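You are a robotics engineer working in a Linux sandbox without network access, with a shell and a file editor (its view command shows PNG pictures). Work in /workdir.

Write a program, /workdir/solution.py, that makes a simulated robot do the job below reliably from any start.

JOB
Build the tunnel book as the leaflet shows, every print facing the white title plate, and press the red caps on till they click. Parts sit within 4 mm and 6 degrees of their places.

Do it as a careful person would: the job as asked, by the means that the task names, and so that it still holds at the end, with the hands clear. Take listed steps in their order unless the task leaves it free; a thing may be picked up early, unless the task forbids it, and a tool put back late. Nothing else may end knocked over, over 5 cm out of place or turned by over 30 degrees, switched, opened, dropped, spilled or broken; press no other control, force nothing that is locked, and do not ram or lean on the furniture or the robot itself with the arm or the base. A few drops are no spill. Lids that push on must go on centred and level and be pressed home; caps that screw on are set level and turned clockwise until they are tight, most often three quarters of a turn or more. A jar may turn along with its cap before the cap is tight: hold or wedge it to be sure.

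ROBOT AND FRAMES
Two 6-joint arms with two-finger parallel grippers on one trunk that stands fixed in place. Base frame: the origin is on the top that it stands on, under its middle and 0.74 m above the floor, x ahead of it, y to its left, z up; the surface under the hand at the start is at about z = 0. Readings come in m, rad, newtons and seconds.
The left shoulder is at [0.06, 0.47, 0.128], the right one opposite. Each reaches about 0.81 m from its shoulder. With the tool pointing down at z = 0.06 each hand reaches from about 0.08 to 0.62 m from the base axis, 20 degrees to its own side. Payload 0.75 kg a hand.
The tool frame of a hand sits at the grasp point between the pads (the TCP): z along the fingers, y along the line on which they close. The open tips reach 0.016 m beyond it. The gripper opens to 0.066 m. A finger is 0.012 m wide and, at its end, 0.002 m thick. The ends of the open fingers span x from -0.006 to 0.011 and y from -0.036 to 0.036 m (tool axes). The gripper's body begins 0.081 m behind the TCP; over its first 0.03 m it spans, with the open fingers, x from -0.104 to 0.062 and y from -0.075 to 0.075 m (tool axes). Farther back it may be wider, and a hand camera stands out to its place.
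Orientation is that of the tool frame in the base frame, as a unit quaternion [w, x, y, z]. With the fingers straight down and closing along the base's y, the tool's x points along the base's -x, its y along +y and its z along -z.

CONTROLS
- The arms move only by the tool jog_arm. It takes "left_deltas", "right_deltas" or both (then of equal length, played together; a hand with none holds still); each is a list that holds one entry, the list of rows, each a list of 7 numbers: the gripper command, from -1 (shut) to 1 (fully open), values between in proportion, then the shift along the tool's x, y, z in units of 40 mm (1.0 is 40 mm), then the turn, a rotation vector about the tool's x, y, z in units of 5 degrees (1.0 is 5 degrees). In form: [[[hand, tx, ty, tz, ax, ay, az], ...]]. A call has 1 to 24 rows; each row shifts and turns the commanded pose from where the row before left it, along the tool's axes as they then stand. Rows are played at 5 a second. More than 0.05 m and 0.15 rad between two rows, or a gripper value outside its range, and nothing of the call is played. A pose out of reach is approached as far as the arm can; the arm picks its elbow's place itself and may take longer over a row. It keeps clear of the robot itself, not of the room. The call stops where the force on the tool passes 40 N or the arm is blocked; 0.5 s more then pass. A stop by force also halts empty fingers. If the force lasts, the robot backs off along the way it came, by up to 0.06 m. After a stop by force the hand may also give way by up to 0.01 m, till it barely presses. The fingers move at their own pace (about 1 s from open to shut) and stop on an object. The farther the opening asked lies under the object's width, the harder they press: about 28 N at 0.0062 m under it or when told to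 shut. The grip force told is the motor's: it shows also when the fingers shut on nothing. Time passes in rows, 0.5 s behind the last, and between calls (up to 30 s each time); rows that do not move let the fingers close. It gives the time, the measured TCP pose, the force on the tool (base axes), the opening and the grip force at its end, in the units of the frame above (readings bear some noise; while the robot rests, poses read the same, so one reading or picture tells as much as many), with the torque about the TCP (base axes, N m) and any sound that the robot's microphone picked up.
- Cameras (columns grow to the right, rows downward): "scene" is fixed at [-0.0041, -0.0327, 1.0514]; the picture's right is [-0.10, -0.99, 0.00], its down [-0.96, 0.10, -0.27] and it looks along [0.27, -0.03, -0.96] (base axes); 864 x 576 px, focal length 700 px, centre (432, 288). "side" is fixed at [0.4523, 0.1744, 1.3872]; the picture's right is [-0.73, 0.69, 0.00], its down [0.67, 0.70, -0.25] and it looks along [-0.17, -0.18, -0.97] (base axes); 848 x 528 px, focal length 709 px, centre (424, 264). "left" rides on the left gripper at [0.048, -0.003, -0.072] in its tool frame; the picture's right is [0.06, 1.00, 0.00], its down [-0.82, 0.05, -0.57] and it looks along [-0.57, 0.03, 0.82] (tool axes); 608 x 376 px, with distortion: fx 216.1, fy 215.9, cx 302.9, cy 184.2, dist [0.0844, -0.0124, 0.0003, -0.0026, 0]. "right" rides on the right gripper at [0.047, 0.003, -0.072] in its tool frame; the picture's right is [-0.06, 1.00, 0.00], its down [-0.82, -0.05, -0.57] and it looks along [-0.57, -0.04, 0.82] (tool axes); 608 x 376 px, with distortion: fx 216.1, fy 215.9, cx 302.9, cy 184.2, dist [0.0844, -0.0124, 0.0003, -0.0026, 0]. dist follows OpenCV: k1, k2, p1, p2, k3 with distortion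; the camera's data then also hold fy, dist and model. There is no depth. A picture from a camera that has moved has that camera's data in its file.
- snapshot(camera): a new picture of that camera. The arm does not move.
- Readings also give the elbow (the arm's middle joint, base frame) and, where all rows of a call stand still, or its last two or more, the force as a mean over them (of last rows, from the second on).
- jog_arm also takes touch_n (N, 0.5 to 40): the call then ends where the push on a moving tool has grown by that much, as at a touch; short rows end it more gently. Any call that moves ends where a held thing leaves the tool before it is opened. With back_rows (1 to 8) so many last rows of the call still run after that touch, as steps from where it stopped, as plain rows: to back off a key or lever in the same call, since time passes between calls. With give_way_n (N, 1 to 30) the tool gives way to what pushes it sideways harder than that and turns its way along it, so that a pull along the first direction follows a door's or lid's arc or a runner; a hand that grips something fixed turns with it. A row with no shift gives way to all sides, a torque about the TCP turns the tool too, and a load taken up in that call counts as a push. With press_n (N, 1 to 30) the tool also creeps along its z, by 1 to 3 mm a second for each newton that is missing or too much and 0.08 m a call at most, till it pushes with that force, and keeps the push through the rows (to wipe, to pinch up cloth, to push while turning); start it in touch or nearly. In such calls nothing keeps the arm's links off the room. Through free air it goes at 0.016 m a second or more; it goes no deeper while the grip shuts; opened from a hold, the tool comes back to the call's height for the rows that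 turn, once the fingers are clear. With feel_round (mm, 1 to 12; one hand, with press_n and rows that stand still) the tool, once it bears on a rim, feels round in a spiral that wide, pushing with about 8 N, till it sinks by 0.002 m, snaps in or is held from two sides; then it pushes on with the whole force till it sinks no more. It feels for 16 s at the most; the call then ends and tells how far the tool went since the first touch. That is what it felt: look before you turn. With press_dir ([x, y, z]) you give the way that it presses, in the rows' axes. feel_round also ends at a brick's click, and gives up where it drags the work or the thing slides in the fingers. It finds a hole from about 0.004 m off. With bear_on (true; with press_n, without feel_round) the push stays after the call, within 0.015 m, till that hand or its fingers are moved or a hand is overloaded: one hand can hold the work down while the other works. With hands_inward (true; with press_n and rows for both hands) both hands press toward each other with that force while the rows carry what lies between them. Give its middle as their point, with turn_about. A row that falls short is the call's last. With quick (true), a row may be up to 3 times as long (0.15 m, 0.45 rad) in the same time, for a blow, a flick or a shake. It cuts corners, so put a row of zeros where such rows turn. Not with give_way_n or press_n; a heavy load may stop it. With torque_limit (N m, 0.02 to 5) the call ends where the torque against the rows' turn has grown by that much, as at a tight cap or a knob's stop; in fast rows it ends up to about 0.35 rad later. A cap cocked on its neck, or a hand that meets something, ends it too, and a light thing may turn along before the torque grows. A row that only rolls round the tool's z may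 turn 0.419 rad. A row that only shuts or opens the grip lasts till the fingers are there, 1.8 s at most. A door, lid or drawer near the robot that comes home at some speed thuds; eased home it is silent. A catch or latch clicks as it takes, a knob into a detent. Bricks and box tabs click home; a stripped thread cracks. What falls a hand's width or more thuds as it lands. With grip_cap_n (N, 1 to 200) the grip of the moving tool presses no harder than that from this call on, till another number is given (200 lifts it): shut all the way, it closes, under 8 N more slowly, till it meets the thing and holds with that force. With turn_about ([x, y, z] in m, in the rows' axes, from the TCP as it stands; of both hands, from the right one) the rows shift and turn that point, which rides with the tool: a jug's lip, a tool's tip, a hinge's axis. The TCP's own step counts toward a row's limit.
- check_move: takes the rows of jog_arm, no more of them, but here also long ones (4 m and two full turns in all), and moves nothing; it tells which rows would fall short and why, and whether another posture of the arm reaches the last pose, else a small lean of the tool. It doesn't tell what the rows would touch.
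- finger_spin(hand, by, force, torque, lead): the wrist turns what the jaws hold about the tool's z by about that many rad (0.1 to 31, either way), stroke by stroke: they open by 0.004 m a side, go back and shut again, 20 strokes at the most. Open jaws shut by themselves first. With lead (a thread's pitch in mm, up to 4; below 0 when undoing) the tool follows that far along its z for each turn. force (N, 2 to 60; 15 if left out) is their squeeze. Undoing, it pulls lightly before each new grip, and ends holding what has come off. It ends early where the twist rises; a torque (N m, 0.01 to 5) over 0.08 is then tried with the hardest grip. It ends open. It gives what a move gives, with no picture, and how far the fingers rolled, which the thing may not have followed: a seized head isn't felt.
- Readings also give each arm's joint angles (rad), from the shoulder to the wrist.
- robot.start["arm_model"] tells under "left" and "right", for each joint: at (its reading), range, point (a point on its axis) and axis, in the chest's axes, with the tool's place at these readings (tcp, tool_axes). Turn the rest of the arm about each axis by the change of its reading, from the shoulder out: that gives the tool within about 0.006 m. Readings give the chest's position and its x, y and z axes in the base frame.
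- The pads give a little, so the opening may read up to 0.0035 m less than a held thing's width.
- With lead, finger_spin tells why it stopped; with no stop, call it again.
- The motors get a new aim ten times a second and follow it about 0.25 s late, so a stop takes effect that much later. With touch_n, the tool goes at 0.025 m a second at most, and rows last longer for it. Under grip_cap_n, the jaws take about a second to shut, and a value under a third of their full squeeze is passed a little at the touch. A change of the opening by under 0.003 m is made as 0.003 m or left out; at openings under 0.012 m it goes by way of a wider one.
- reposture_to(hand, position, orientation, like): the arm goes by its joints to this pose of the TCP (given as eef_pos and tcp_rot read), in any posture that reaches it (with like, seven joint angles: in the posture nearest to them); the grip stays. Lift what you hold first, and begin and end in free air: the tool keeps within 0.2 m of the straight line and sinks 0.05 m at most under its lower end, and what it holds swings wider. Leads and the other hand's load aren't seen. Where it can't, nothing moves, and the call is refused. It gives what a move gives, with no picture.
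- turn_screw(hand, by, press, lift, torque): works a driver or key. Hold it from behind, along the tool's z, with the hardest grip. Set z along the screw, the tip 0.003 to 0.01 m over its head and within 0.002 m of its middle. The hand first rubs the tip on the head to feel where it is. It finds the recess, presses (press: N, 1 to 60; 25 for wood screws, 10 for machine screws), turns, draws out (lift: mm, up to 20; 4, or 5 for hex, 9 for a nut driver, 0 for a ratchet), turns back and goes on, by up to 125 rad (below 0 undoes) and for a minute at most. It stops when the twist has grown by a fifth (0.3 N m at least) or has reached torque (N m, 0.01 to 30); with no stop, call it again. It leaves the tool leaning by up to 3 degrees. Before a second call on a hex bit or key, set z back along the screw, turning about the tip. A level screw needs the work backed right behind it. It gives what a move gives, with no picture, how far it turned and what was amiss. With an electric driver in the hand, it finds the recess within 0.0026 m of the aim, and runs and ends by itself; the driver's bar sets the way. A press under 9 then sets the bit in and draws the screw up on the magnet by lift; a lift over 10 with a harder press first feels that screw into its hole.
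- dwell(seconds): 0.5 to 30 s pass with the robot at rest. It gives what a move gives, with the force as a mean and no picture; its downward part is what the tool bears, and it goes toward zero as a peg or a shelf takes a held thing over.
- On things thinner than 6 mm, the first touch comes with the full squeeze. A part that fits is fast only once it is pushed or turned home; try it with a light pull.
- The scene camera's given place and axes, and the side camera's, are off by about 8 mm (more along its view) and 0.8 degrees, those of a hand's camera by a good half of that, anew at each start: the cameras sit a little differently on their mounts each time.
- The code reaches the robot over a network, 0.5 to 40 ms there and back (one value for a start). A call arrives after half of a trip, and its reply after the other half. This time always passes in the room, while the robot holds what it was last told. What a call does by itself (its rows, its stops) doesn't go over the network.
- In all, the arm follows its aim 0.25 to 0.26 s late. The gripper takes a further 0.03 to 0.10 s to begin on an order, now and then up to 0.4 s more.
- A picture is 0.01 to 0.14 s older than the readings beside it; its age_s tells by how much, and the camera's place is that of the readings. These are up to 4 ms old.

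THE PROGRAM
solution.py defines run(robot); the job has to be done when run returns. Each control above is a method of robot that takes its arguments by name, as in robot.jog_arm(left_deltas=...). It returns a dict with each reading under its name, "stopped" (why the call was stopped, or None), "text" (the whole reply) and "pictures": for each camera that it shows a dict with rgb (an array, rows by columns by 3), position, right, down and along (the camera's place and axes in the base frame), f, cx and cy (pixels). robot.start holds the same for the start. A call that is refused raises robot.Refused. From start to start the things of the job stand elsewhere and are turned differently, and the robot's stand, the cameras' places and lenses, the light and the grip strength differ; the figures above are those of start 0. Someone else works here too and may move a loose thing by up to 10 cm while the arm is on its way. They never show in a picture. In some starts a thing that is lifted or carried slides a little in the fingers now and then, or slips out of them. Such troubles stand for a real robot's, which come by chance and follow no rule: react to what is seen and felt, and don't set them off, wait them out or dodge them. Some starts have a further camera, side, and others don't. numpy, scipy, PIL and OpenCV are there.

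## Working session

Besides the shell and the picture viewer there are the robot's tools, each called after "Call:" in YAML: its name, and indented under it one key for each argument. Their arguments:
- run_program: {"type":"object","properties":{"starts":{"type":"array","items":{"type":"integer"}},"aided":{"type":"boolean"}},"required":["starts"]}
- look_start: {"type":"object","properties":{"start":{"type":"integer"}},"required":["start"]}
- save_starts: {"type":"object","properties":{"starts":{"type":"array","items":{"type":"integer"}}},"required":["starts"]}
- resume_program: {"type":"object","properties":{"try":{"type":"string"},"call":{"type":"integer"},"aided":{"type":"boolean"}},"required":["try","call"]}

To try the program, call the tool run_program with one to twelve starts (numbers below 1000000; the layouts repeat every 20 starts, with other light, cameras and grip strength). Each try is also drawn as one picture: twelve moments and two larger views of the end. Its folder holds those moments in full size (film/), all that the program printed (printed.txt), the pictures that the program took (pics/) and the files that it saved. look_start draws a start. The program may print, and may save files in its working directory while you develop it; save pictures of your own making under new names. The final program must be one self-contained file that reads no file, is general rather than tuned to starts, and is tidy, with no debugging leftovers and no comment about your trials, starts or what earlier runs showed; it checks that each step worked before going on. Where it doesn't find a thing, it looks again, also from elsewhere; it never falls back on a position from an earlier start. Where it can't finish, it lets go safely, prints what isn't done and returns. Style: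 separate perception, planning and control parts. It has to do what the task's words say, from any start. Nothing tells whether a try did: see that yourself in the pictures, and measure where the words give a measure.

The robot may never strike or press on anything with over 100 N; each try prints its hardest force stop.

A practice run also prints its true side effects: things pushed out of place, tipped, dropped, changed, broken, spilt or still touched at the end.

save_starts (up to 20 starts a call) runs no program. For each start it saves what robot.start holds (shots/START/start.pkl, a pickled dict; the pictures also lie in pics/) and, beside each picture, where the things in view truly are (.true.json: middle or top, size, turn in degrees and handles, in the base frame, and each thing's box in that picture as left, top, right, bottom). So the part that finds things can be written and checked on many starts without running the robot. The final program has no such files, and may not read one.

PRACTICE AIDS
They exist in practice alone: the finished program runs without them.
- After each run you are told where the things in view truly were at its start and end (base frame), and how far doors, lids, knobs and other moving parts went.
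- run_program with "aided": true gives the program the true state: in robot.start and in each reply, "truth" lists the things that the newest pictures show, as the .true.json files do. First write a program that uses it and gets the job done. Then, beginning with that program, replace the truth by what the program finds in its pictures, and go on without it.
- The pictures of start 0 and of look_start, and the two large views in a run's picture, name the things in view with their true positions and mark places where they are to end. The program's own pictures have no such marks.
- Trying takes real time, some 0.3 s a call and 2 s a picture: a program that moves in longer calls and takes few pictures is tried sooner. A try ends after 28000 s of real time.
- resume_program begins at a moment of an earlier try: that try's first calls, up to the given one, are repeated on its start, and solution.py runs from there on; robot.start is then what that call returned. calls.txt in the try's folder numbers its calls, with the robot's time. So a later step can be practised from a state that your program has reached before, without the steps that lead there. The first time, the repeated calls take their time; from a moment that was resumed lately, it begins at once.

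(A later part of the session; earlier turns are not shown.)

View /workdir/v/a.png

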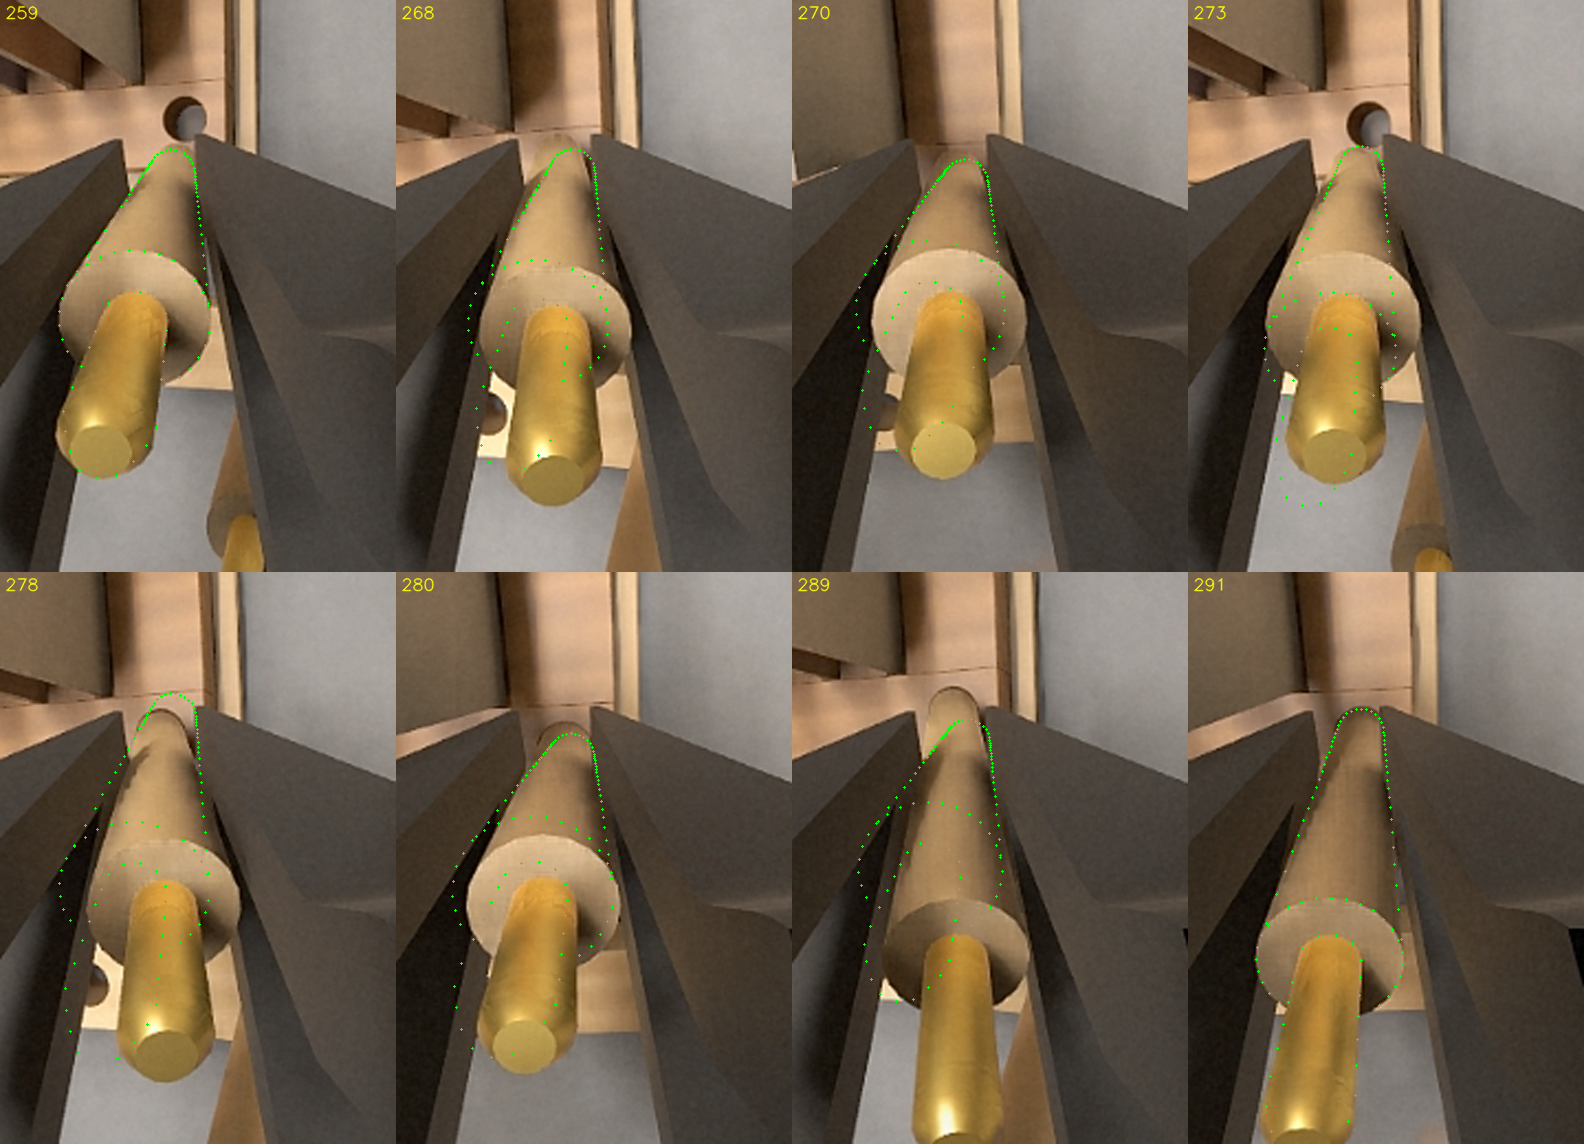

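```bash
cd /workdir && ls && wc -l src/*.py dev/*.py dev/*.sh && cat src/a_head.py
```

```text
dev
pics
runs
shots
solution.py
src
start0
v
   173 src/a_head.py
   416 src/b_vision.py
   256 src/c_parts.py
   347 src/d_plan.py
   156 src/e_control.py
   497 src/f_job.py
   157 dev/ba.py
    33 dev/cam.py
    18 dev/ck.py
    32 dev/kin.py
    41 dev/lib.py
    43 dev/lib0.py
    14 dev/mont.py
    13 dev/t1.py
     9 dev/t_arm.py
    34 dev/t_arm2.py
    19 dev/t_ba.py
    10 dev/t_fing.py
    17 dev/t_hand.py
    15 dev/t_kp.py
    26 dev/t_lag.py
    36 dev/t_plan.py
    24 dev/t_q.py
    13 dev/t_ramp.py
    16 dev/t_search.py
    51 dev/x1.py
    26 dev/x2.py
    36 dev/x3.py
    39 dev/x4.py
    42 dev/x5.py
    28 dev/x6.py
    45 dev/xc.py
    35 dev/xw.py
    46 dev/z_dev.py
     3 dev/b.sh
     5 dev/build.sh
     4 dev/j.sh
     1 dev/last.sh
  2776 total
"""Builds the tunnel book: six cards, four pillars, two rails and four caps.

All work is done in the kit frame: its origin lies on the table under the middle of the
slotted base, x points from the title plate to the back, y to the left and z up. Each arm
calibrates its joints and its hand camera against the kit and is steered in that frame.

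Parts: geometry, perception, planning, control, and the job itself.
"""
from collections import namedtuple

import cv2
import numpy as np
from scipy.optimize import linear_sum_assignment
from scipy.spatial.transform import Rotation

# ======================================================================================
# Geometry: the kit's dimensions (m), rigid transforms and the arm's chain
# ======================================================================================

BOARD = ((-0.140, -0.380, 0.0), (0.190, 0.380, 0.018))
FENCE = ((-0.095, -0.093, 0.018), (0.095, 0.093, 0.0255))
BASE = ((-0.086, -0.084, 0.018), (0.086, 0.084, 0.042))
HOLDER = ((-0.100, -0.165, 0.018), (0.120, -0.135, 0.036))
RACK = ((-0.105, 0.166, 0.018), (0.125, 0.294, 0.034))
PLATE = ((-0.081, -0.030), (-0.065, 0.030))
FLOOR_Z, SEAT_Z, BASE_Z = BOARD[1][2], 0.024, BASE[1][2]
SLOT_X = 0.055 - 0.022 * np.arange(6)
SLOT_HALF, SLOT_CHAMFER = (0.002, 0.0556), 0.0014
HOLES = [(0.072, 0.068), (-0.072, 0.068), (0.072, -0.068), (-0.072, -0.068)]
HOLE_RADIUS = 0.00705
RACK_X, RACK_Y = -0.09 + 0.04 * np.arange(6), 0.230
HOLDER_X, HOLDER_Y = -0.08 + 0.06 * np.arange(4), -0.150

CARD_HALF, CARD_HEIGHT = (0.0015, 0.055), 0.105
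PILLAR_RADIUS, PILLAR_HEIGHT, PIN_RADIUS, PIN_TIP_RADIUS, PIN_TOP = 0.007, 0.106, 0.003, 0.0018, 0.123
RAIL_HALF, RAIL_HEIGHT, RAIL_HOLE_X, RAIL_HOLE_RADIUS = (0.086, 0.016), 0.009, 0.072, 0.004
CAP_RADIUS, CAP_WALL, CAP_HEIGHT, CAP_BORE = 0.0089, 0.0112, 0.017, 0.0033
RAIL_Z = SEAT_Z + PILLAR_HEIGHT
CAP_Z = RAIL_Z + RAIL_HEIGHT

# Each part's own frame has its origin under its middle, and its axes as they lie in the finished book.
BLOCKS = {"card": ((-CARD_HALF[0], -CARD_HALF[1], 0), (*CARD_HALF, CARD_HEIGHT)),
          "pillar": ((-PILLAR_RADIUS, -PILLAR_RADIUS, 0), (PILLAR_RADIUS, PILLAR_RADIUS, PIN_TOP)),
          "rail": ((-RAIL_HALF[0], -RAIL_HALF[1], 0), (*RAIL_HALF, RAIL_HEIGHT)),
          "cap": ((-CAP_RADIUS, -CAP_RADIUS, 0), (CAP_RADIUS, CAP_RADIUS, CAP_HEIGHT))}

# The cards in the leaflet's order, from the back slot to the title plate; colours are relative to the board's grey.
PRINTS = {"orange": (1.70, 0.94, 0.38), "purple": (0.70, 0.47, 0.84), "blue": (0.60, 0.73, 1.20),
          "teal": (0.45, 0.88, 0.80), "green": (0.65, 0.95, 0.50), "black": (0.45, 0.40, 0.34)}

X, Y, Z = np.eye(3)


def unit(v):
    v = np.asarray(v, float)
    return v / np.maximum(np.linalg.norm(v, axis=-1, keepdims=True), 1e-12)


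def turn(vector):
    """Rotation matrix of a rotation vector."""
    return cv2.Rodrigues(np.asarray(vector, float))[0]


def turn_vector(matrix):
    sine = np.array([matrix[2, 1] - matrix[1, 2], matrix[0, 2] - matrix[2, 0], matrix[1, 0] - matrix[0, 1]]) / 2
    cosine = (np.trace(matrix) - 1) / 2
    if cosine < -0.99:
        return Rotation.from_matrix(matrix).as_rotvec()
    return sine / np.sinc(np.arctan2(np.sqrt(sine @ sine), cosine) / np.pi)


def nearest_rotation(matrix):
    u, _, vt = np.linalg.svd(matrix)
    return u @ vt


class Pose:
    """A rigid transform."""

    def __init__(self, p=(0, 0, 0), R=np.eye(3)):
        self.p, self.R = np.array(p, float), np.array(R, float)

    def __matmul__(self, other):
        return Pose(self.p + self.R @ other.p, self.R @ other.R)

    def __call__(self, points):
        return np.asarray(points, float) @ self.R.T + self.p

    def inverse(self):
        return Pose(-self.R.T @ self.p, self.R.T)

    def shifted(self, shift):
        return Pose(self.p + shift, self.R)

    def nudged(self, step):
        """Shifted by step[:3] and turned about its own origin by step[3:], in outer axes."""
        return Pose(self.p + step[:3], turn(step[3:]) @ self.R)

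    def step_to(self, other):
        return np.r_[other.p - self.p, turn_vector(other.R @ self.R.T)]


def leaning(azimuth, lean):
    """Tool axes with the fingers leaning towards an azimuth, the camera on that side (degrees)."""
    return turn(Z * np.radians(azimuth)) @ turn(-Y * np.radians(lean)) @ np.diag([1.0, -1.0, -1.0])


def heading(azimuth):
    return np.array([np.cos(np.radians(azimuth)), np.sin(np.radians(azimuth)), 0.0])


def floor_under(points):
    """The height of board or table under points."""
    points = np.asarray(points, float)[..., :2]
    return FLOOR_Z * ((points > BOARD[0][:2]) & (points < BOARD[1][:2])).all(-1)


class Chain:
    """The arm as its motors tell it, in the robot's base frame."""

    USED = [0, 1, 3, 4, 5, 6]

    def __init__(self, start, side):
        model = start["arm_model"][side]
        chest = Pose(start["chest position"], nearest_rotation(np.array(start["chest axes"]).T))
        self.zero = np.array(model["at"])[self.USED]
        self.low, self.high = np.array(model["range"])[self.USED].T
        self.points = chest(np.array(model["point"])[self.USED])
        self.axes = unit(np.array(model["axis"])[self.USED] @ chest.R.T)
        self.tool = chest @ Pose(model["tcp"], nearest_rotation(np.array(model["tool_axes"]).T))

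    def frames(self, q):
        """The tool's pose, and a point and the axis of each joint."""
        R, t = np.eye(3), np.zeros(3)
        points, axes = np.empty((6, 3)), np.empty((6, 3))
        for j in range(6):
            points[j], axes[j] = R @ self.points[j] + t, R @ self.axes[j]
            R = R @ turn(self.axes[j] * (q[j] - self.zero[j]))
            t = points[j] - R @ self.points[j]
        return Pose(t, R) @ self.tool, points, axes

    def pose(self, q):
        return self.frames(q)[0]

    def jacobian(self, q):
        tool, points, axes = self.frames(q)
        return tool, np.vstack([np.cross(axes, tool.p - points).T, axes.T])

    def usual_posture(self, target):
        """A first guess for a target: elbow up and wrist bent down."""
        q = np.array([self.zero[0], 0.2, 1.3, 0.0, 1.2, 0.0])
        now, wanted = (point - self.points[0] for point in (self.points[4], target((0, 0, -0.2))))
        q[0] += np.arctan2(np.cross(now, wanted) @ self.axes[0], now[:2] @ wanted[:2])
        roll = self.pose(q).R.T @ target.R
        q[5] = np.arctan2(roll[1, 0] - roll[0, 1], roll[0, 0] + roll[1, 1]) * np.sign(self.axes[5] @ self.tool.R[:, 2])
        return q

    def allows(self, q):
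        """Whether a posture keeps away from the joints' ends, a stretched elbow and a straight wrist."""
        return (q > self.low + 0.04).all() and (q < self.high - 0.04).all() and q[2] > 0.3 and q[4] > 0.15

    def solve(self, target, seed):
        """Joint angles near the seed that reach the target, or None."""
        q = np.array(seed, float)
        for _ in range(25):
            tool, jacobian = self.jacobian(q)
            miss = tool.step_to(target)
            if np.abs(miss).max() < 1e-6:
                q[5] = (q[5] + np.pi) % (2 * np.pi) - np.pi
                return q
            step = jacobian.T @ np.linalg.solve(jacobian @ jacobian.T + 1e-5 * np.eye(6), miss)
            q += step * min(1.0, 0.35 / np.abs(step).max())
        return None
```

```bash
cd /workdir && cat src/f_job.py
```

```text
# ======================================================================================
# The job
# ======================================================================================

class Workshop:
    """Both arms in the room: getting about, calibrating and finding things."""

    CALIBRATION_TOUR = [((0.0, 0.03, 0.2), 90, 35), ((0.06, 0.06, 0.18), 70, 40), ((-0.05, 0.0, 0.18), 100, 45),
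                        ((-0.03, 0.1, 0.19), 120, 15), ((-0.03, 0.08, 0.17), 170, 5), ((-0.01, 0.09, 0.17), 200, 10),
                        ((0.0, 0.1, 0.17), 230, 10), ((0.03, 0.2, 0.2), 100, 35), ((-0.04, 0.15, 0.2), 60, 50)]
    SURVEYS = [[(-0.03, -0.45), (-0.03, -0.30), (-0.03, -0.14)], [(0.12, -0.36), (0.12, -0.16), (-0.14, -0.10)],
               [(0.10, 0.22), (-0.12, 0.26)], [(0.10, -0.55), (-0.08, -0.58)]]
    COUNTS = {"rail": 2, "cap": 4}

    def __init__(self, robot):
        self.left, self.right = Arm(robot, "left"), Arm(robot, "right")
        self.world = World([self.left, self.right])

    def sided(self, arm, place, azimuth=90, lean=35):
        """A tool pose that is given for the left arm, mirrored for the right one."""
        sign = 1 if arm is self.left else -1
        return Pose(np.multiply(place, (1, sign, 1)), leaning(-sign * azimuth, lean))

    def way(self, arm, goal):
        q = arm.calibration.solve(goal)
        room = Room(arm.calibration, arm.shape(), self.world.around(arm))
        return room.path(arm.q, q) if q is not None and room.clearance(q) > 0.001 else None

    def go(self, arm, goal):
        """Move to a pose by a free way; the other arm makes room if it has to."""
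        path = self.way(arm, goal)
        if not path and self.park(self.world.other(arm)):
            path = self.way(arm, goal)
        dbg('  go', arm.side, goal.p * 1e3, path and len(path))
        arm.follow(path)

    def park(self, arm):
        """Take an arm out of the other's way; tells whether it had to move."""
        home = self.sided(arm, (-0.03, 0.33, 0.24), 90, 20)
        away = np.linalg.norm(arm.tool.p - home.p) > 0.02
        if away:
            arm.follow(self.way(arm, home))
        return away

    def openings(self):
        """The base's empty slots and holes."""
        return self.world.empty("card", SLOT_X), self.world.empty("pillar", HOLES)

    def screens(self, arm, *without):
        """What may hide things from an arm's camera."""
        loads = [moved(each.tool @ each.held, box_between(*BLOCKS[each.load.kind]))
                 for each in self.world.arms if each.load and each.load not in without]
        return self.world.around(arm, *without) + loads

    def locate(self, arm, view=None):
        """Take a picture and improve the arm's calibration by the fixtures in it; gives the view, or None."""
        view, calibration = view or arm.look(), arm.calibration
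        view.pose = calibration.camera(arm.q)
        doubt, boxes = calibration.camera_doubt(arm.q), self.screens(arm)
        slots, holes = self.openings()
        blur = np.sqrt(np.trace(doubt[:3, :3])) / 0.25 * view.focal[0]
        reaches = [reach for reach in (10, 7, 5, 3, 2) if reach < 3 + 4 * blur]
        fit_camera(view, lambda eye: fixture_outline(eye, (), holes), boxes, np.linalg.inv(doubt), reaches)
        fit = fit_camera(view, lambda eye: fixture_outline(eye, slots, holes), boxes, trust(0.005, 0.03), (2, 1.5, 1.5))
        dbg('  locate', arm.side, fit.agreeing, fit.tried, calibration.camera(arm.q).step_to(fit.pose) * 1e3)
        keep(view)
        if fit.agreeing < max(50, 0.55 * fit.tried):
            return None
        calibration.add(arm.q, fit)
        return view

    def spread_arms(self):
        for arm in self.world.arms:
            arm.synchronise()
            arm.slide(Pose(self.sided(arm, (0.27, 0.33, 0.25)).p, arm.tool.R))

    def calibrate(self, arm):
        """Find the kit from above, then tour round it to learn the arm's errors."""
        for place in ((0.32, 0.06, 0.25), (0.29, 0.11, 0.28), (0.34, 0.12, 0.24)):
            arm.calibration.restart(Pose())
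            arm.follow(joint_line(arm.q, arm.calibration.solve(self.sided(arm, place, 100, 35))))
            view = arm.look()
            kit = search_kit(view)
            for each in (arm, self.world.other(arm)):
                if not each.calibration.sightings:
                    each.calibration.restart(kit)
            if self.locate(arm, view):
                break
        else:
            raise Trouble("the kit wasn't found")
        for stop in self.CALIBRATION_TOUR:
            tool = self.sided(arm, *stop)
            if ease(arm, tool, OPEN, self.world.around(arm), 0) > 0.3 and abs(arm.calibration.solve(tool)[5] - arm.q[5]) < 2.8:
                self.go(arm, tool)
                self.locate(arm)
        if len(arm.calibration.sightings) < 5:
            raise Trouble(f"the {arm.side} arm couldn't be calibrated")
        self.park(arm)

    def name_cards(self):
        """Tell the cards in the rack by the colours of their prints."""
        readings = []
        for place, azimuth, lean in (((-0.12, 0.23, 0.19), 180, 0), ((-0.14, 0.25, 0.21), 170, 5), ((-0.13, 0.2, 0.18), 190, 0)):
            self.go(self.left, Pose(place, leaning(azimuth, lean)))
            view = self.left.look()
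            readings.append(read_prints(self.locate(self.left, view) or view, self.screens(self.left)))
            dbg('prints', readings[-1][0], readings[-1][1])
            if readings[-1][1] < 0.25:
                break
        slots, _ = min(readings, key=lambda reading: reading[1])
        for name, slot in zip(PRINTS, slots):
            self.world.of_kind("card", False)[slot].name = name

    def missing(self, kind):
        return self.COUNTS[kind] - sum(part.kind == kind for part in self.world.parts)

    def find_loose_parts(self):
        """Look over board and table until both rails and all four caps are known."""
        for survey in self.SURVEYS:
            if not (self.missing("rail") or self.missing("cap")):
                break
            views = []
            for x, y in survey:
                arm = self.left if y > 0 else self.right
                tool = self.sided(arm, (x, abs(y), 0.25))
                if ease(arm, tool, OPEN, self.world.standing(arm), 0) > 0:
                    arm.set_opening(OPEN)
                    self.go(arm, tool)
                    view = arm.look()
                    views.append(self.locate(arm, view) or view)
            floor = Floor(views, self.world.standing(self.right))
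            for flat in floor.rails() if self.missing("rail") else ():
                self.inspect("rail", flat)
            for middle in floor.caps() if self.missing("cap") else ():
                self.inspect("cap", Pose(middle))
        if self.missing("rail") or self.missing("cap"):
            raise Trouble("not all rails and caps were found")

    def inspect(self, kind, near):
        """Look closely at a place where a loose part seems to be, and take note of it if it's there."""
        if not self.missing(kind):
            return
        yaw = np.degrees(np.arctan2(near.R[1, 0], near.R[0, 0]))
        distance, azimuths = (0.14, (yaw + 90, yaw - 90)) if kind == "rail" else (0.12, range(0, 360, 30))
        target = np.r_[near.p[:2], floor_under(near.p) + 0.008]
        tries = 0
        for arm in (self.right, self.left) if near.p[1] < 0.05 else (self.left, self.right):
            for tool in viewpoints(arm, target, distance, azimuths, self.world.standing(arm))[:2 - tries]:
                tries += 1
                arm.set_opening(OPEN)
                self.go(arm, tool)
                view, boxes = arm.look(), self.screens(arm)
                fit = see_rail(view, near, boxes) if kind == "rail" else see_cap(view, target, boxes)
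                dbg('inspect', kind, near.p * 1e3, '->', fit.pose.p * 1e3, fit.pose.R[:, 2], fit.agreeing, fit.tried)
                keep(view, part=fit.pose, kind=kind)
                if convincing(fit):
                    self.world.parts.append(Part(kind, fit.pose))
                    return
            if tries == 2:
                return


class Builder(Workshop):
    """Takes the parts and builds the book, step by step."""

    CARD_GRASP = Pose((0, 0, 0.101), leaning(-90, 35))
    CARD_WATCH = Pose((-0.14, -0.12, 0.09), leaning(220, -15))
    PILLAR_ORDER = (3, 0, 2, 1)
    RISE = 0.04

    def __init__(self, robot):
        super().__init__(robot)
        self.finished = 0

    def steps(self):
        steps = [("spreading the arms", self.spread_arms),
                 ("calibrating the left arm", lambda: self.calibrate(self.left)),
                 ("reading the cards", self.name_cards),
                 ("parking", lambda: self.park(self.left)),
                 ("calibrating the right arm", lambda: self.calibrate(self.right)),
                 ("finding rails and caps", self.find_loose_parts),
                 ("laying out rails and caps", self.lay_out)]
        steps += [(f"the {name} card", lambda name=name, x=x: self.insert_card(name, x)) for name, x in zip(PRINTS, SLOT_X)]
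        steps += [(f"pillar {k + 1}", lambda k=k: self.insert_pillar(k)) for k in range(4)]
        steps += [(f"rail {k + 1}", self.fit_rail) for k in range(2)]
        steps += [(f"cap {k + 1}", self.fit_cap) for k in range(4)]
        return steps

    def build(self):
        steps = self.steps()
        for label, step in steps[self.finished:STOP]:
            for attempt in range(5):
                try:
                    dbg('STEP', self.finished, label, attempt)
                    step()
                    break
                except Trouble as trouble:
                    dbg('TROUBLE', trouble)
                    checkpoint(f't{ncall()}', self)
                    reason = trouble
                    self.recover()
            else:
                print(f"Stopped: {reason}. Not done: " + ", ".join(label for label, _ in steps[self.finished:]))
                return
            self.finished += 1
            checkpoint(self.finished, self)
        for arm in self.world.arms:
            self.park(arm)

    def recover(self):
        for arm in self.world.arms:
            if arm.load and not arm.holds(arm.load.kind):
                dbg('LOST', arm.load.name, arm.opening)
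                part, arm.load = arm.load, None
                if part.kind in self.COUNTS:
                    self.world.parts.remove(part)
                else:
                    raise RuntimeError('dropped')

    # ---------------------------------------------------------------- taking and leaving

    def take(self, arm, part, grasp):
        """Grip a part and lift it clear."""
        arm.set_opening(OPENINGS[part.kind])
        self.go(arm, (part.pose @ grasp).shifted(self.RISE * Z))
        if part.kind in self.COUNTS:
            view = arm.look()
            fit = see_again(view, part.kind, part.pose, self.screens(arm, part))
            dbg('  before', part.name, fit.agreeing, fit.tried, part.pose.step_to(fit.pose) * 1e3)
            keep(view, part=fit.pose, kind=part.kind)
            if not convincing(fit):
                self.world.parts.remove(part)
                raise Trouble(f"a {part.kind} isn't where it was")
            part.pose = fit.pose
        tool, tip = part.pose @ grasp, [Z * TIP]
        arm.slide(tool.shifted(0.6 * self.RISE * Z))
        arm.settle(tool.shifted(0.6 * self.RISE * Z), tip, 0.0015)
        arm.slide(tool, 0.008, False)
        arm.settle(tool, tip, 0.001, 3)
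        if arm.tool.p[2] > tool.p[2] + 0.003:
            arm.slide(tool.shifted(self.RISE * Z), free=False)
            raise Trouble(f"the fingers met something at a {part.kind}")
        arm.set_opening(0)
        dbg('  gripped', arm.opening * 1e3)
        if not arm.holds(part.kind):
            arm.set_opening(OPENINGS[part.kind])
            arm.slide(tool.shifted(self.RISE * Z), free=False)
            raise Trouble(f"a {part.kind} wasn't gripped")
        arm.load, arm.held = part, squared(arm.tool.inverse() @ part.pose)
        arm.slide(arm.tool.shifted(0.024 * Z), 0.008, False)
        arm.slide(tool.shifted(self.RISE * Z))
        if not arm.holds(part.kind):
            raise Trouble(f"a {part.kind} slipped out")

    def leave(self, arm, pose, opening=None):
        """Let go of the load, which then rests at a pose, and rise from it."""
        part, tool = arm.load, arm.tool
        arm.load, part.pose = None, pose
        arm.set_opening(opening or OPENINGS[part.kind])
        arm.slide(tool.shifted(self.RISE * Z), 0.012, False)

    def weigh(self, arm, views=None):
        """See how the load sits in the hand; gives its pose."""
        if not arm.holds(arm.load.kind):
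            raise Trouble(f"a {arm.load.kind} slipped out")
        views = views or [arm.look()]
        fit = see_in_hand(views, arm.tool, arm.load.kind, arm.held, self.world.standing(arm))
        dbg('  in hand', fit.agreeing, fit.tried, (arm.tool @ arm.held).step_to(fit.pose) * 1e3, 'at', fit.pose.p * 1e3)
        keep(views[-1], part=fit.pose, kind=arm.load.kind, tool=arm.tool)
        if convincing(fit, 0.5):
            arm.held = arm.tool.inverse() @ fit.pose
        return arm.tool @ arm.held

    def sight(self, arm, observer=None):
        """See the load in the hand and the base below it; gives the base's pose as the arm has to take it."""
        views = [arm.look()]
        keep(views[0], part=arm.tool @ arm.held, kind=arm.load.kind, tool=arm.tool)
        base = see_base(views[0], *self.openings(), self.screens(arm))
        dbg('  base', Pose().step_to(base) * 1e3)
        if observer:
            views.append(observer.look())
            seen = see_base(views[1], *self.openings(), self.screens(observer))
            dbg('  base seen', Pose().step_to(seen) * 1e3)
            views[1].pose = base @ seen.inverse() @ views[1].pose
            arm.blank_fingers(views[1])
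        self.weigh(arm, views)
        return base

    def check_standing(self, arm, part):
        view = arm.look()
        fit = see_standing(view, part.pose, OUTLINES[part.kind], self.screens(arm, part))
        dbg('  standing', part.name, fit.agreeing, fit.tried, part.pose.step_to(fit.pose) * 1e3)
        keep(view, part=fit.pose, kind=part.kind)

    # ---------------------------------------------------------------- cards and pillars

    def insert_card(self, name, x):
        """A low corner goes into the slot and is drawn to its end; then the card is levelled and lowered."""
        arm, observer = self.left, self.right
        card = next(part for part in self.world.parts if part.name == name)
        if np.linalg.norm(observer.tool.p - self.CARD_WATCH.p) > 0.01:
            observer.set_opening(OPEN)
            self.go(observer, self.CARD_WATCH)
        if not arm.load:
            self.take(arm, card, self.CARD_GRASP)

        def at(short, height, tilt):
            corner = Pose((x, short - SLOT_HALF[1], height), turn(X * np.radians(tilt)))
            return base @ corner @ Pose(Y * CARD_HALF[1])

        base, foot = Pose(), np.array([-Y, Y]) * CARD_HALF[1]
        self.go(arm, at(0.003, 0.056, 4) @ arm.held.inverse())
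        base = self.sight(arm, observer)
        arm.guide([at(0.003, 0.050, 4), at(0.003, 0.047, 4)])
        arm.settle(at(0.003, 0.047, 4) @ arm.held.inverse(), arm.held(foot), (0.0008, 0.0012, 0.002))
        arm.guide([at(0.003, height, 4) for height in (0.043, 0.039, 0.0365)])
        low = (arm.tool @ arm.held)(foot)[0]
        dbg('  corner', (low - (x, -SLOT_HALF[1], 0)) * 1e3)
        if low[2] < 0.0395:
            arm.guide([at(*way) for way in ((0.001, 0.0365, 4), (-0.001, 0.0365, 4), (-0.0025, 0.0365, 4), (-0.0025, 0.036, 3),
                                            (-0.002, 0.0355, 2), (-0.0015, 0.0345, 1), (-0.0005, 0.033, 0))])
        self.sight(arm, observer)
        dbg('  foot', ((arm.tool @ arm.held)(foot) - (x, 0, 0)).ravel() * 1e3)
        if (arm.tool @ arm.held)(foot)[:, 2].max() > 0.0385:
            arm.slide(arm.tool.shifted(0.02 * Z), 0.007, False)
            raise Trouble(f"the {name} card didn't enter its slot")
        arm.guide([at(0.0006, height, 0) for height in (0.030, 0.028, 0.0265)])
        arm.settle(at(0.0006, 0.0265, 0) @ arm.held.inverse(), [np.zeros(3)], (0.001, 0.0015, 0.002), 3)
        dbg('  foot', ((arm.tool @ arm.held)(foot) - (x, 0, 0)).ravel() * 1e3)
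        card.built = True
        self.leave(arm, base @ Pose((x, 0, SEAT_Z)), 0.013)
        self.check_standing(observer, card)

    def insert_pillar(self, k):
        """The tilted foot is dragged until its rim drops into the hole; then the pillar is set upright and lowered."""
        arm, hole = self.right, np.r_[HOLES[k], 0]
        pillar = [part for part in self.world.parts if part.kind == "pillar"][self.PILLAR_ORDER[k]]
        self.park(self.left)
        if not arm.load:
            self.take(arm, pillar, Pose((0, 0, 0.099), leaning(90, 35 if hole[1] > 0 else 20)))

        def at(beyond, height, tilt):
            return base @ Pose(hole + (-beyond, 0, height), turn(-Y * np.radians(tilt)))

        base = Pose()
        self.go(arm, at(-0.026 * np.sign(hole[0]), 0.056, 8) @ arm.held.inverse())
        base = self.sight(arm)
        arm.slide(at(-0.0025, 0.048, 8) @ arm.held.inverse(), 0.01)
        arm.settle(at(-0.0025, 0.047, 8) @ arm.held.inverse(), [arm.held.p], (0.001, 0.0008, 0.002))
        arm.guide([at(beyond * 1e-3, height * 1e-3, 8) for beyond, height in
                   ((-2.5, 44), (-2.5, 41.5), (-2, 40.5), (-0.5, 40), (1, 39.5), (2.5, 39), (4, 38.5), (5.5, 38))])
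        foot = self.weigh(arm).p
        dbg('  dragged', (foot - base(hole)) * 1e3, 'blind')
        if foot[2] < 0.0415:
            arm.guide([at(beyond * 1e-3, height * 1e-3, tilt) for beyond, height, tilt in
                       ((3, 37, 6), (1.5, 36, 4), (0.5, 35, 2), (0, 33.5, 0), (0, 32, 0))])
            foot = self.weigh(arm).p
            dbg('  upright', (foot - base(hole)) * 1e3)
        if foot[2] > 0.037:
            arm.slide(arm.tool.shifted(0.02 * Z), 0.007, False)
            raise Trouble("a pillar didn't enter its hole")
        arm.guide([at(0, 0.030, 0)])
        pillar.built = True
        self.leave(arm, at(0, SEAT_Z, 0), 0.021)
        self.check_standing(arm, pillar)

    # ---------------------------------------------------------------- rails and caps

    def seats(self, kind):
        """The free seats for rails or caps, the left ones first."""
        if kind == "rail":
            seats = [Pose((0, y, RAIL_Z)) for _, y in HOLES[::2]]
        else:
            seats = [Pose((*hole, CAP_Z)) for hole in HOLES]
        taken = [part.pose.p for part in self.world.of_kind(kind, True)]
        return [seat for seat in seats if all(np.linalg.norm(seat.p - p) > 0.02 for p in taken)]

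    def allot(self, kind, extra=()):
        """Share the loose parts out among the free seats: for each seat its part's mover, and the transfer if there is one."""
        self.find_loose_parts()
        movers, seats = [Mover(self.world, part) for part in self.world.of_kind(kind, False)], self.seats(kind)
        table = [[mover.direct(mover.part.pose, seat, extra) for mover in movers] for seat in seats]
        eases = np.array([[min(transfer.ease, Mover.GOOD) if transfer else -1 for transfer in row] for row in table])
        dbg('allot', kind, eases.ravel() * 100)
        return [(seats[i], movers[j], table[i][j]) for i, j in zip(*linear_sum_assignment(-eases))]

    def lay_out(self):
        """Put those parts on the table in front that couldn't be fitted from where they lie once the book stands."""
        for kind in self.COUNTS:
            for _ in range(self.COUNTS[kind] + 3):
                awkward = (mover.relay(seat) for seat, mover, transfer in self.allot(kind, [FINISHED_BOOK])
                           if not transfer or transfer.ease < 0.5)
                if not self.shift(next(filter(None, awkward), None)):
                    break

    def fetch(self, transfer):
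        self.park(self.world.other(transfer.arm))
        transfer.part.pose = transfer.source
        self.take(transfer.arm, transfer.part, transfer.grasp)

    def shift(self, transfer):
        """Move a loose part to another place, and see how it has come to rest; tells whether there was one to move."""
        if not transfer:
            return False
        arm, part, place = transfer.arm, transfer.part, transfer.place
        dbg('shift', arm.side, part.kind, transfer.source.p * 1e3, place.p * 1e3, place.R[:, 2], transfer.ease)
        self.fetch(transfer)
        self.go(arm, (place @ transfer.grasp).shifted(self.RISE * Z))
        self.weigh(arm)
        arm.slide(place.shifted(0.008 * Z) @ arm.held.inverse(), 0.012)
        arm.settle(place.shifted(0.008 * Z) @ arm.held.inverse(), [arm.held.p], 0.0015)
        arm.guide([place.shifted(0.004 * Z), place])
        self.leave(arm, place)
        self.world.parts.remove(part)
        self.inspect(part.kind, Pose(part.middle(), place.R))
        return True

    def bring(self, kind):
        """Get hold of the next rail or cap; gives the arm and the pose in which the part is to sit."""
        for _ in range(4):
            if any(arm.load for arm in self.world.arms):
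                return self.carrying.arm, self.carrying.place
            seat, mover, self.carrying = self.allot(kind)[0]
            if self.carrying:
                self.fetch(self.carrying)
            elif not self.shift(mover.relay(seat)):
                break
        raise Trouble(f"no {kind} can be brought to its seat")

    def pin_near(self, place):
        return min(self.world.of_kind("pillar", True), key=lambda pillar: np.linalg.norm((pillar.pose.p - place)[:2]))

    def fit_rail(self):
        """The rail is lowered level over both pins of its side."""
        arm, place = self.bring("rail")
        rail = arm.load
        self.go(arm, place.shifted(0.035 * Z) @ arm.held.inverse())
        view = arm.look()
        self.weigh(arm, [view])
        pins = np.array([self.pin_near(place(s * RAIL_HOLE_X * X)).pose(Z * PIN_TOP) for s in (-1, 1)])
        along = unit((pins[1] - pins[0]) * (1, 1, 0))
        seat = Pose((*pins.mean(0)[:2], RAIL_Z), np.c_[along, np.cross(Z, along), Z])
        holes = np.array([-X, X]) * RAIL_HOLE_X
        arm.slide(seat.shifted(0.022 * Z) @ arm.held.inverse(), 0.008)
        arm.settle(seat.shifted(0.022 * Z) @ arm.held.inverse(), arm.held(holes), (0.0008, 0.0008, 0.002))
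        arm.guide([seat.shifted(height * Z) for height in (0.018, 0.015, 0.012, 0.009)])
        ends = self.weigh(arm)(holes)
        dbg('  ends', (ends - seat(holes)).ravel() * 1e3)
        if ends[:, 2].max() > RAIL_Z + 0.013:
            arm.slide(arm.tool.shifted(0.02 * Z), 0.007, False)
            raise Trouble("a rail didn't go over its pins")
        arm.guide([seat.shifted(height * Z) for height in (0.006, 0.003, 0.001)])
        dbg('  ends', ((arm.tool @ arm.held)(holes) - seat(holes)).ravel() * 1e3)
        rail.built = True
        self.leave(arm, seat)
        view = arm.look()
        fit = see_again(view, "rail", seat, self.screens(arm, rail))
        dbg('  rail lies', fit.agreeing, fit.tried, seat.step_to(fit.pose) * 1e3)
        keep(view, part=fit.pose, kind="rail")

    def fit_cap(self):
        """The cap is set over the tip of its pin and pressed down until it clicks."""
        arm, place = self.bring("cap")
        cap, pillar = arm.load, self.pin_near(place.p)
        seat = Pose((*pillar.pose(Z * PIN_TOP)[:2], CAP_Z), place.R)
        self.go(arm, seat.shifted(0.042 * Z) @ arm.held.inverse())
        view = arm.look()
        self.weigh(arm, [view])
        fit = see_pin(view, pillar.pose, self.screens(arm, pillar, *self.world.of_kind("rail", True)))
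        dbg('  pin', fit.agreeing, fit.tried, pillar.pose.step_to(fit.pose) * 1e3)
        if convincing(fit):
            seat = Pose((*fit.pose(Z * PIN_TOP)[:2], CAP_Z), place.R)
        arm.slide(seat.shifted(0.012 * Z) @ arm.held.inverse(), 0.01)
        arm.settle(seat.shifted(0.012 * Z) @ arm.held.inverse(), [arm.held.p], (0.0006, 0.0006, 0.002), 8)
        arm.guide([seat.shifted(height * Z) for height in (0.009, 0.007, 0.005, 0.003)])
        dbg('  cap at', (self.weigh(arm).p - seat.p) * 1e3)
        q = arm.q
        for force in (6, 12, 18, 24, 30):
            arm.push(q, arm.held.p, -force * Z)
            dbg('  push', force, ((arm.tool @ arm.held).p - seat.p) * 1e3, arm.force, 'click' in arm.heard, [l for l in arm.heard.split('\n') if not l.startswith(('left', 'right', 'chest', 'time'))])
            if "click" in arm.heard:
                break
        arm.follow([arm.q], False)
        dbg('  cap at', (self.weigh(arm).p - seat.p) * 1e3)
        cap.built = True
        self.leave(arm, seat)
        view = arm.look()
        fit = see_again(view, "cap", seat, self.screens(arm, cap))
        dbg('  cap sits', fit.agreeing, fit.tried, seat.step_to(fit.pose) * 1e3)
        keep(view, part=fit.pose, kind="cap")


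def run(robot):
    builder = restore() if RESUME else Builder(robot)
    builder.build()
```

```bash
cd /workdir && cat src/e_control.py
```

```text
# ======================================================================================
# Control: one arm, steered by its joints through the friction of its motors
# ======================================================================================

class Trouble(Exception):
    """A step didn't go as it should."""


class Arm:
    """Moves one arm to true poses in the kit frame, works its gripper and takes its pictures."""

    ROW_SHIFT, ROW_TURN, MAX_ROWS = 0.04, np.radians(5), 24
    FRICTION = 1e-3 * np.array([2.3, 17.0, 6.5, 2.3, 3.5, 3.2])
    STIFFNESS = np.array([120.0, 125.0, 190.0, 12.0, 25.0, 15.0])
    PAD_GIVE = 0.0013

    def __init__(self, robot, side):
        self.robot, self.side = robot, side
        self.chain = Chain(robot.start, side)
        self.read(robot.start)
        picture = robot.start["pictures"].get(side) or robot.snapshot(camera=side)["pictures"][side]
        axes = np.array([picture["right"], picture["down"], picture["along"]]).T
        mount = self.chain.pose(self.q).inverse() @ Pose(picture["position"], nearest_rotation(axes))
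        self.calibration = Calibration(self.chain, mount)
        self.aim = self.q.copy()
        self.offset = np.zeros(6)
        self.grip = 1.0
        self.load = self.held = None

    def read(self, reply):
        """Take in the readings; the tool's place sharpens the rounded joint angles."""
        q = np.array(reply[self.side + "_joint angles"])[Chain.USED]
        tool, jacobian = self.chain.jacobian(q)
        rows = jacobian[:3]
        miss = np.array(reply[self.side + "_eef_pos"]) - tool.p
        self.q = q + rows.T @ np.linalg.solve(rows @ rows.T + 0.03 * np.eye(3), miss)
        self.opening = reply[self.side + "_opening"]
        self.force = np.array(reply[self.side + "_ft_force"])
        self.text = reply["text"]

    @property
    def tool(self):
        return self.calibration.tool(self.q)

    @property
    def shoulder(self):
        return self.calibration.kit().inverse()(self.chain.points[0])

    def shape(self):
        """Points on the hand and on what it carries, in the tool's frame."""
        points = hand_points(self.opening)
        return np.r_[points, self.held(self.load.points())] if self.load else points

    def holds(self, kind):
        return max(0.0005, WIDTHS[kind] - 0.0038) < self.opening < WIDTHS[kind] + 0.002

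    def droop(self, q):
        """How far the joints come to rest from their aims, friction aside."""
        tool, points, axes = self.chain.frames(q)
        moment = np.cross(points[4] + tool((0, 0, -0.11)) - 2 * points[1], -Z) @ axes[1]
        return self.offset + np.array([0, 0.036 * moment - 0.023, 0, 0, 0, 0])

    def synchronise(self):
        """Give the motors a known aim that holds the arm where it stands."""
        like = np.zeros(7)
        like[Chain.USED] = self.aim = self.q - self.droop(self.q)
        here = self.chain.pose(self.aim)
        x, y, z, w = Rotation.from_matrix(here.R).as_quat()
        try:
            self.read(self.robot.reposture_to(hand=self.side, position=here.p.tolist(), orientation=[w, x, y, z],
                                              like=like.tolist()))
        except self.robot.Refused as refusal:
            dbg('refused', refusal)
            return

    def play(self, aims):
        """Send the motors through these joint aims, one row each."""
        rows, last = [], self.chain.pose(self.aim)
        for aim in aims:
            step = last.step_to(self.chain.pose(aim))
            pieces = int(max(np.linalg.norm(step[:3]) / 0.048, np.linalg.norm(step[3:]) / 0.145)) + 1
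            for _ in range(pieces):
                shift, twist = step[:3] @ last.R / pieces, step[3:] @ last.R / pieces
                rows.append([self.grip, *(shift / self.ROW_SHIFT).tolist(), *(twist / self.ROW_TURN).tolist()])
                last = last.nudged(step / pieces)
        self.heard = ""
        for first in range(0, len(rows), self.MAX_ROWS):
            reply = self.robot.jog_arm(**{self.side + "_deltas": [rows[first:first + self.MAX_ROWS]]})
            self.read(reply)
            self.heard += reply["text"]
            0 and dbg([l for l in reply['text'].split('\n') if not l.startswith(('left', 'right', 'chest', 'time'))])
            if reply["stopped"] or "out of reach" in reply["text"]:
                self.synchronise()
                raise Trouble(f"the {self.side} arm stopped: {reply['stopped'] or 'out of reach'}")
        self.aim = np.array(aims[-1])

    def follow(self, path, free=True):
        """Drive the joints along a path, leading each by its friction. In free air, learn from the miss."""
        if not path or any(q is None for q in path):
            raise Trouble(f"the {self.side} arm has no way there")
        aims, reached, heading = [], self.q.copy(), np.zeros(6)
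        for q in path:
            moving = np.abs(q - reached) > 1e-3
            heading[moving] = np.sign(q - reached)[moving]
            reached[moving] = q[moving]
            aims.append(q - self.droop(q) + heading * self.FRICTION)
        self.play(aims + aims[-1:] * (len(path) > 1))
        if free:
            self.offset += 0.5 * np.clip(self.q - path[-1], -0.015, 0.015)

    def slide(self, goal, pace=0.025, free=True):
        self.follow(tool_line(self.calibration, self.q, goal, pace), free)

    def guide(self, poses):
        """Lead the held part through these poses, in touch with the work."""
        self.follow([self.calibration.solve(pose @ self.held.inverse(), self.q) for pose in poses], False)

    def settle(self, goal, points, tolerance, tries=6):
        """Bring these points of the tool to where they are at the goal, within a tolerance along each axis."""
        for count in range(tries):
            if (np.abs(self.tool(points) - goal(points)) < tolerance).all():
                break
            self.follow([self.calibration.solve(goal, self.q)])
        dbg('    settled', count, ((self.tool(points) - goal(points)) * 1e3).ravel())

    def swing(self, point, shift):
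        """Drag a point of the tool sideways by the shoulder's turn alone, so that it keeps its height."""
        nudge = np.eye(6)[0] * 1e-3
        slope = (self.calibration.tool(self.q + nudge)(point) - self.tool(point)) / 1e-3
        angle = slope @ shift / (slope @ slope)
        self.play([self.aim + np.eye(6)[0] * (angle * k / 4 + np.sign(angle) * self.FRICTION[0]) for k in range(1, 5)])

    def push(self, q, point, force):
        """From a posture in touch, push with a force at a point of the tool."""
        tool, jacobian = self.chain.jacobian(q)
        force = self.calibration.kit().R @ force
        torques = jacobian.T @ np.r_[force, np.cross(tool.R @ point, force)]
        self.play([q - self.droop(q) + torques / self.STIFFNESS + np.clip(torques * 4, -1, 1) * self.FRICTION] * 2)

    def set_opening(self, width):
        grip = float(np.clip(2 * width / OPEN - 1, -1, 1))
        if grip != self.grip:
            self.grip = grip
            self.play([self.aim])

    def look(self):
        picture = self.robot.snapshot(camera=self.side)["pictures"][self.side]
        view = View(picture, self.calibration.camera(self.q))
        self.blank_fingers(view)
        return view

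    def blank_fingers(self, view):
        sections = self.tool(np.reshape(fingers(self.opening + self.PAD_GIVE * bool(self.load)), (2, -1, 10, 3)))
        view.blank_out([finger[k:k + 2].reshape(-1, 3) for finger in sections for k in range(11)], 2)
```

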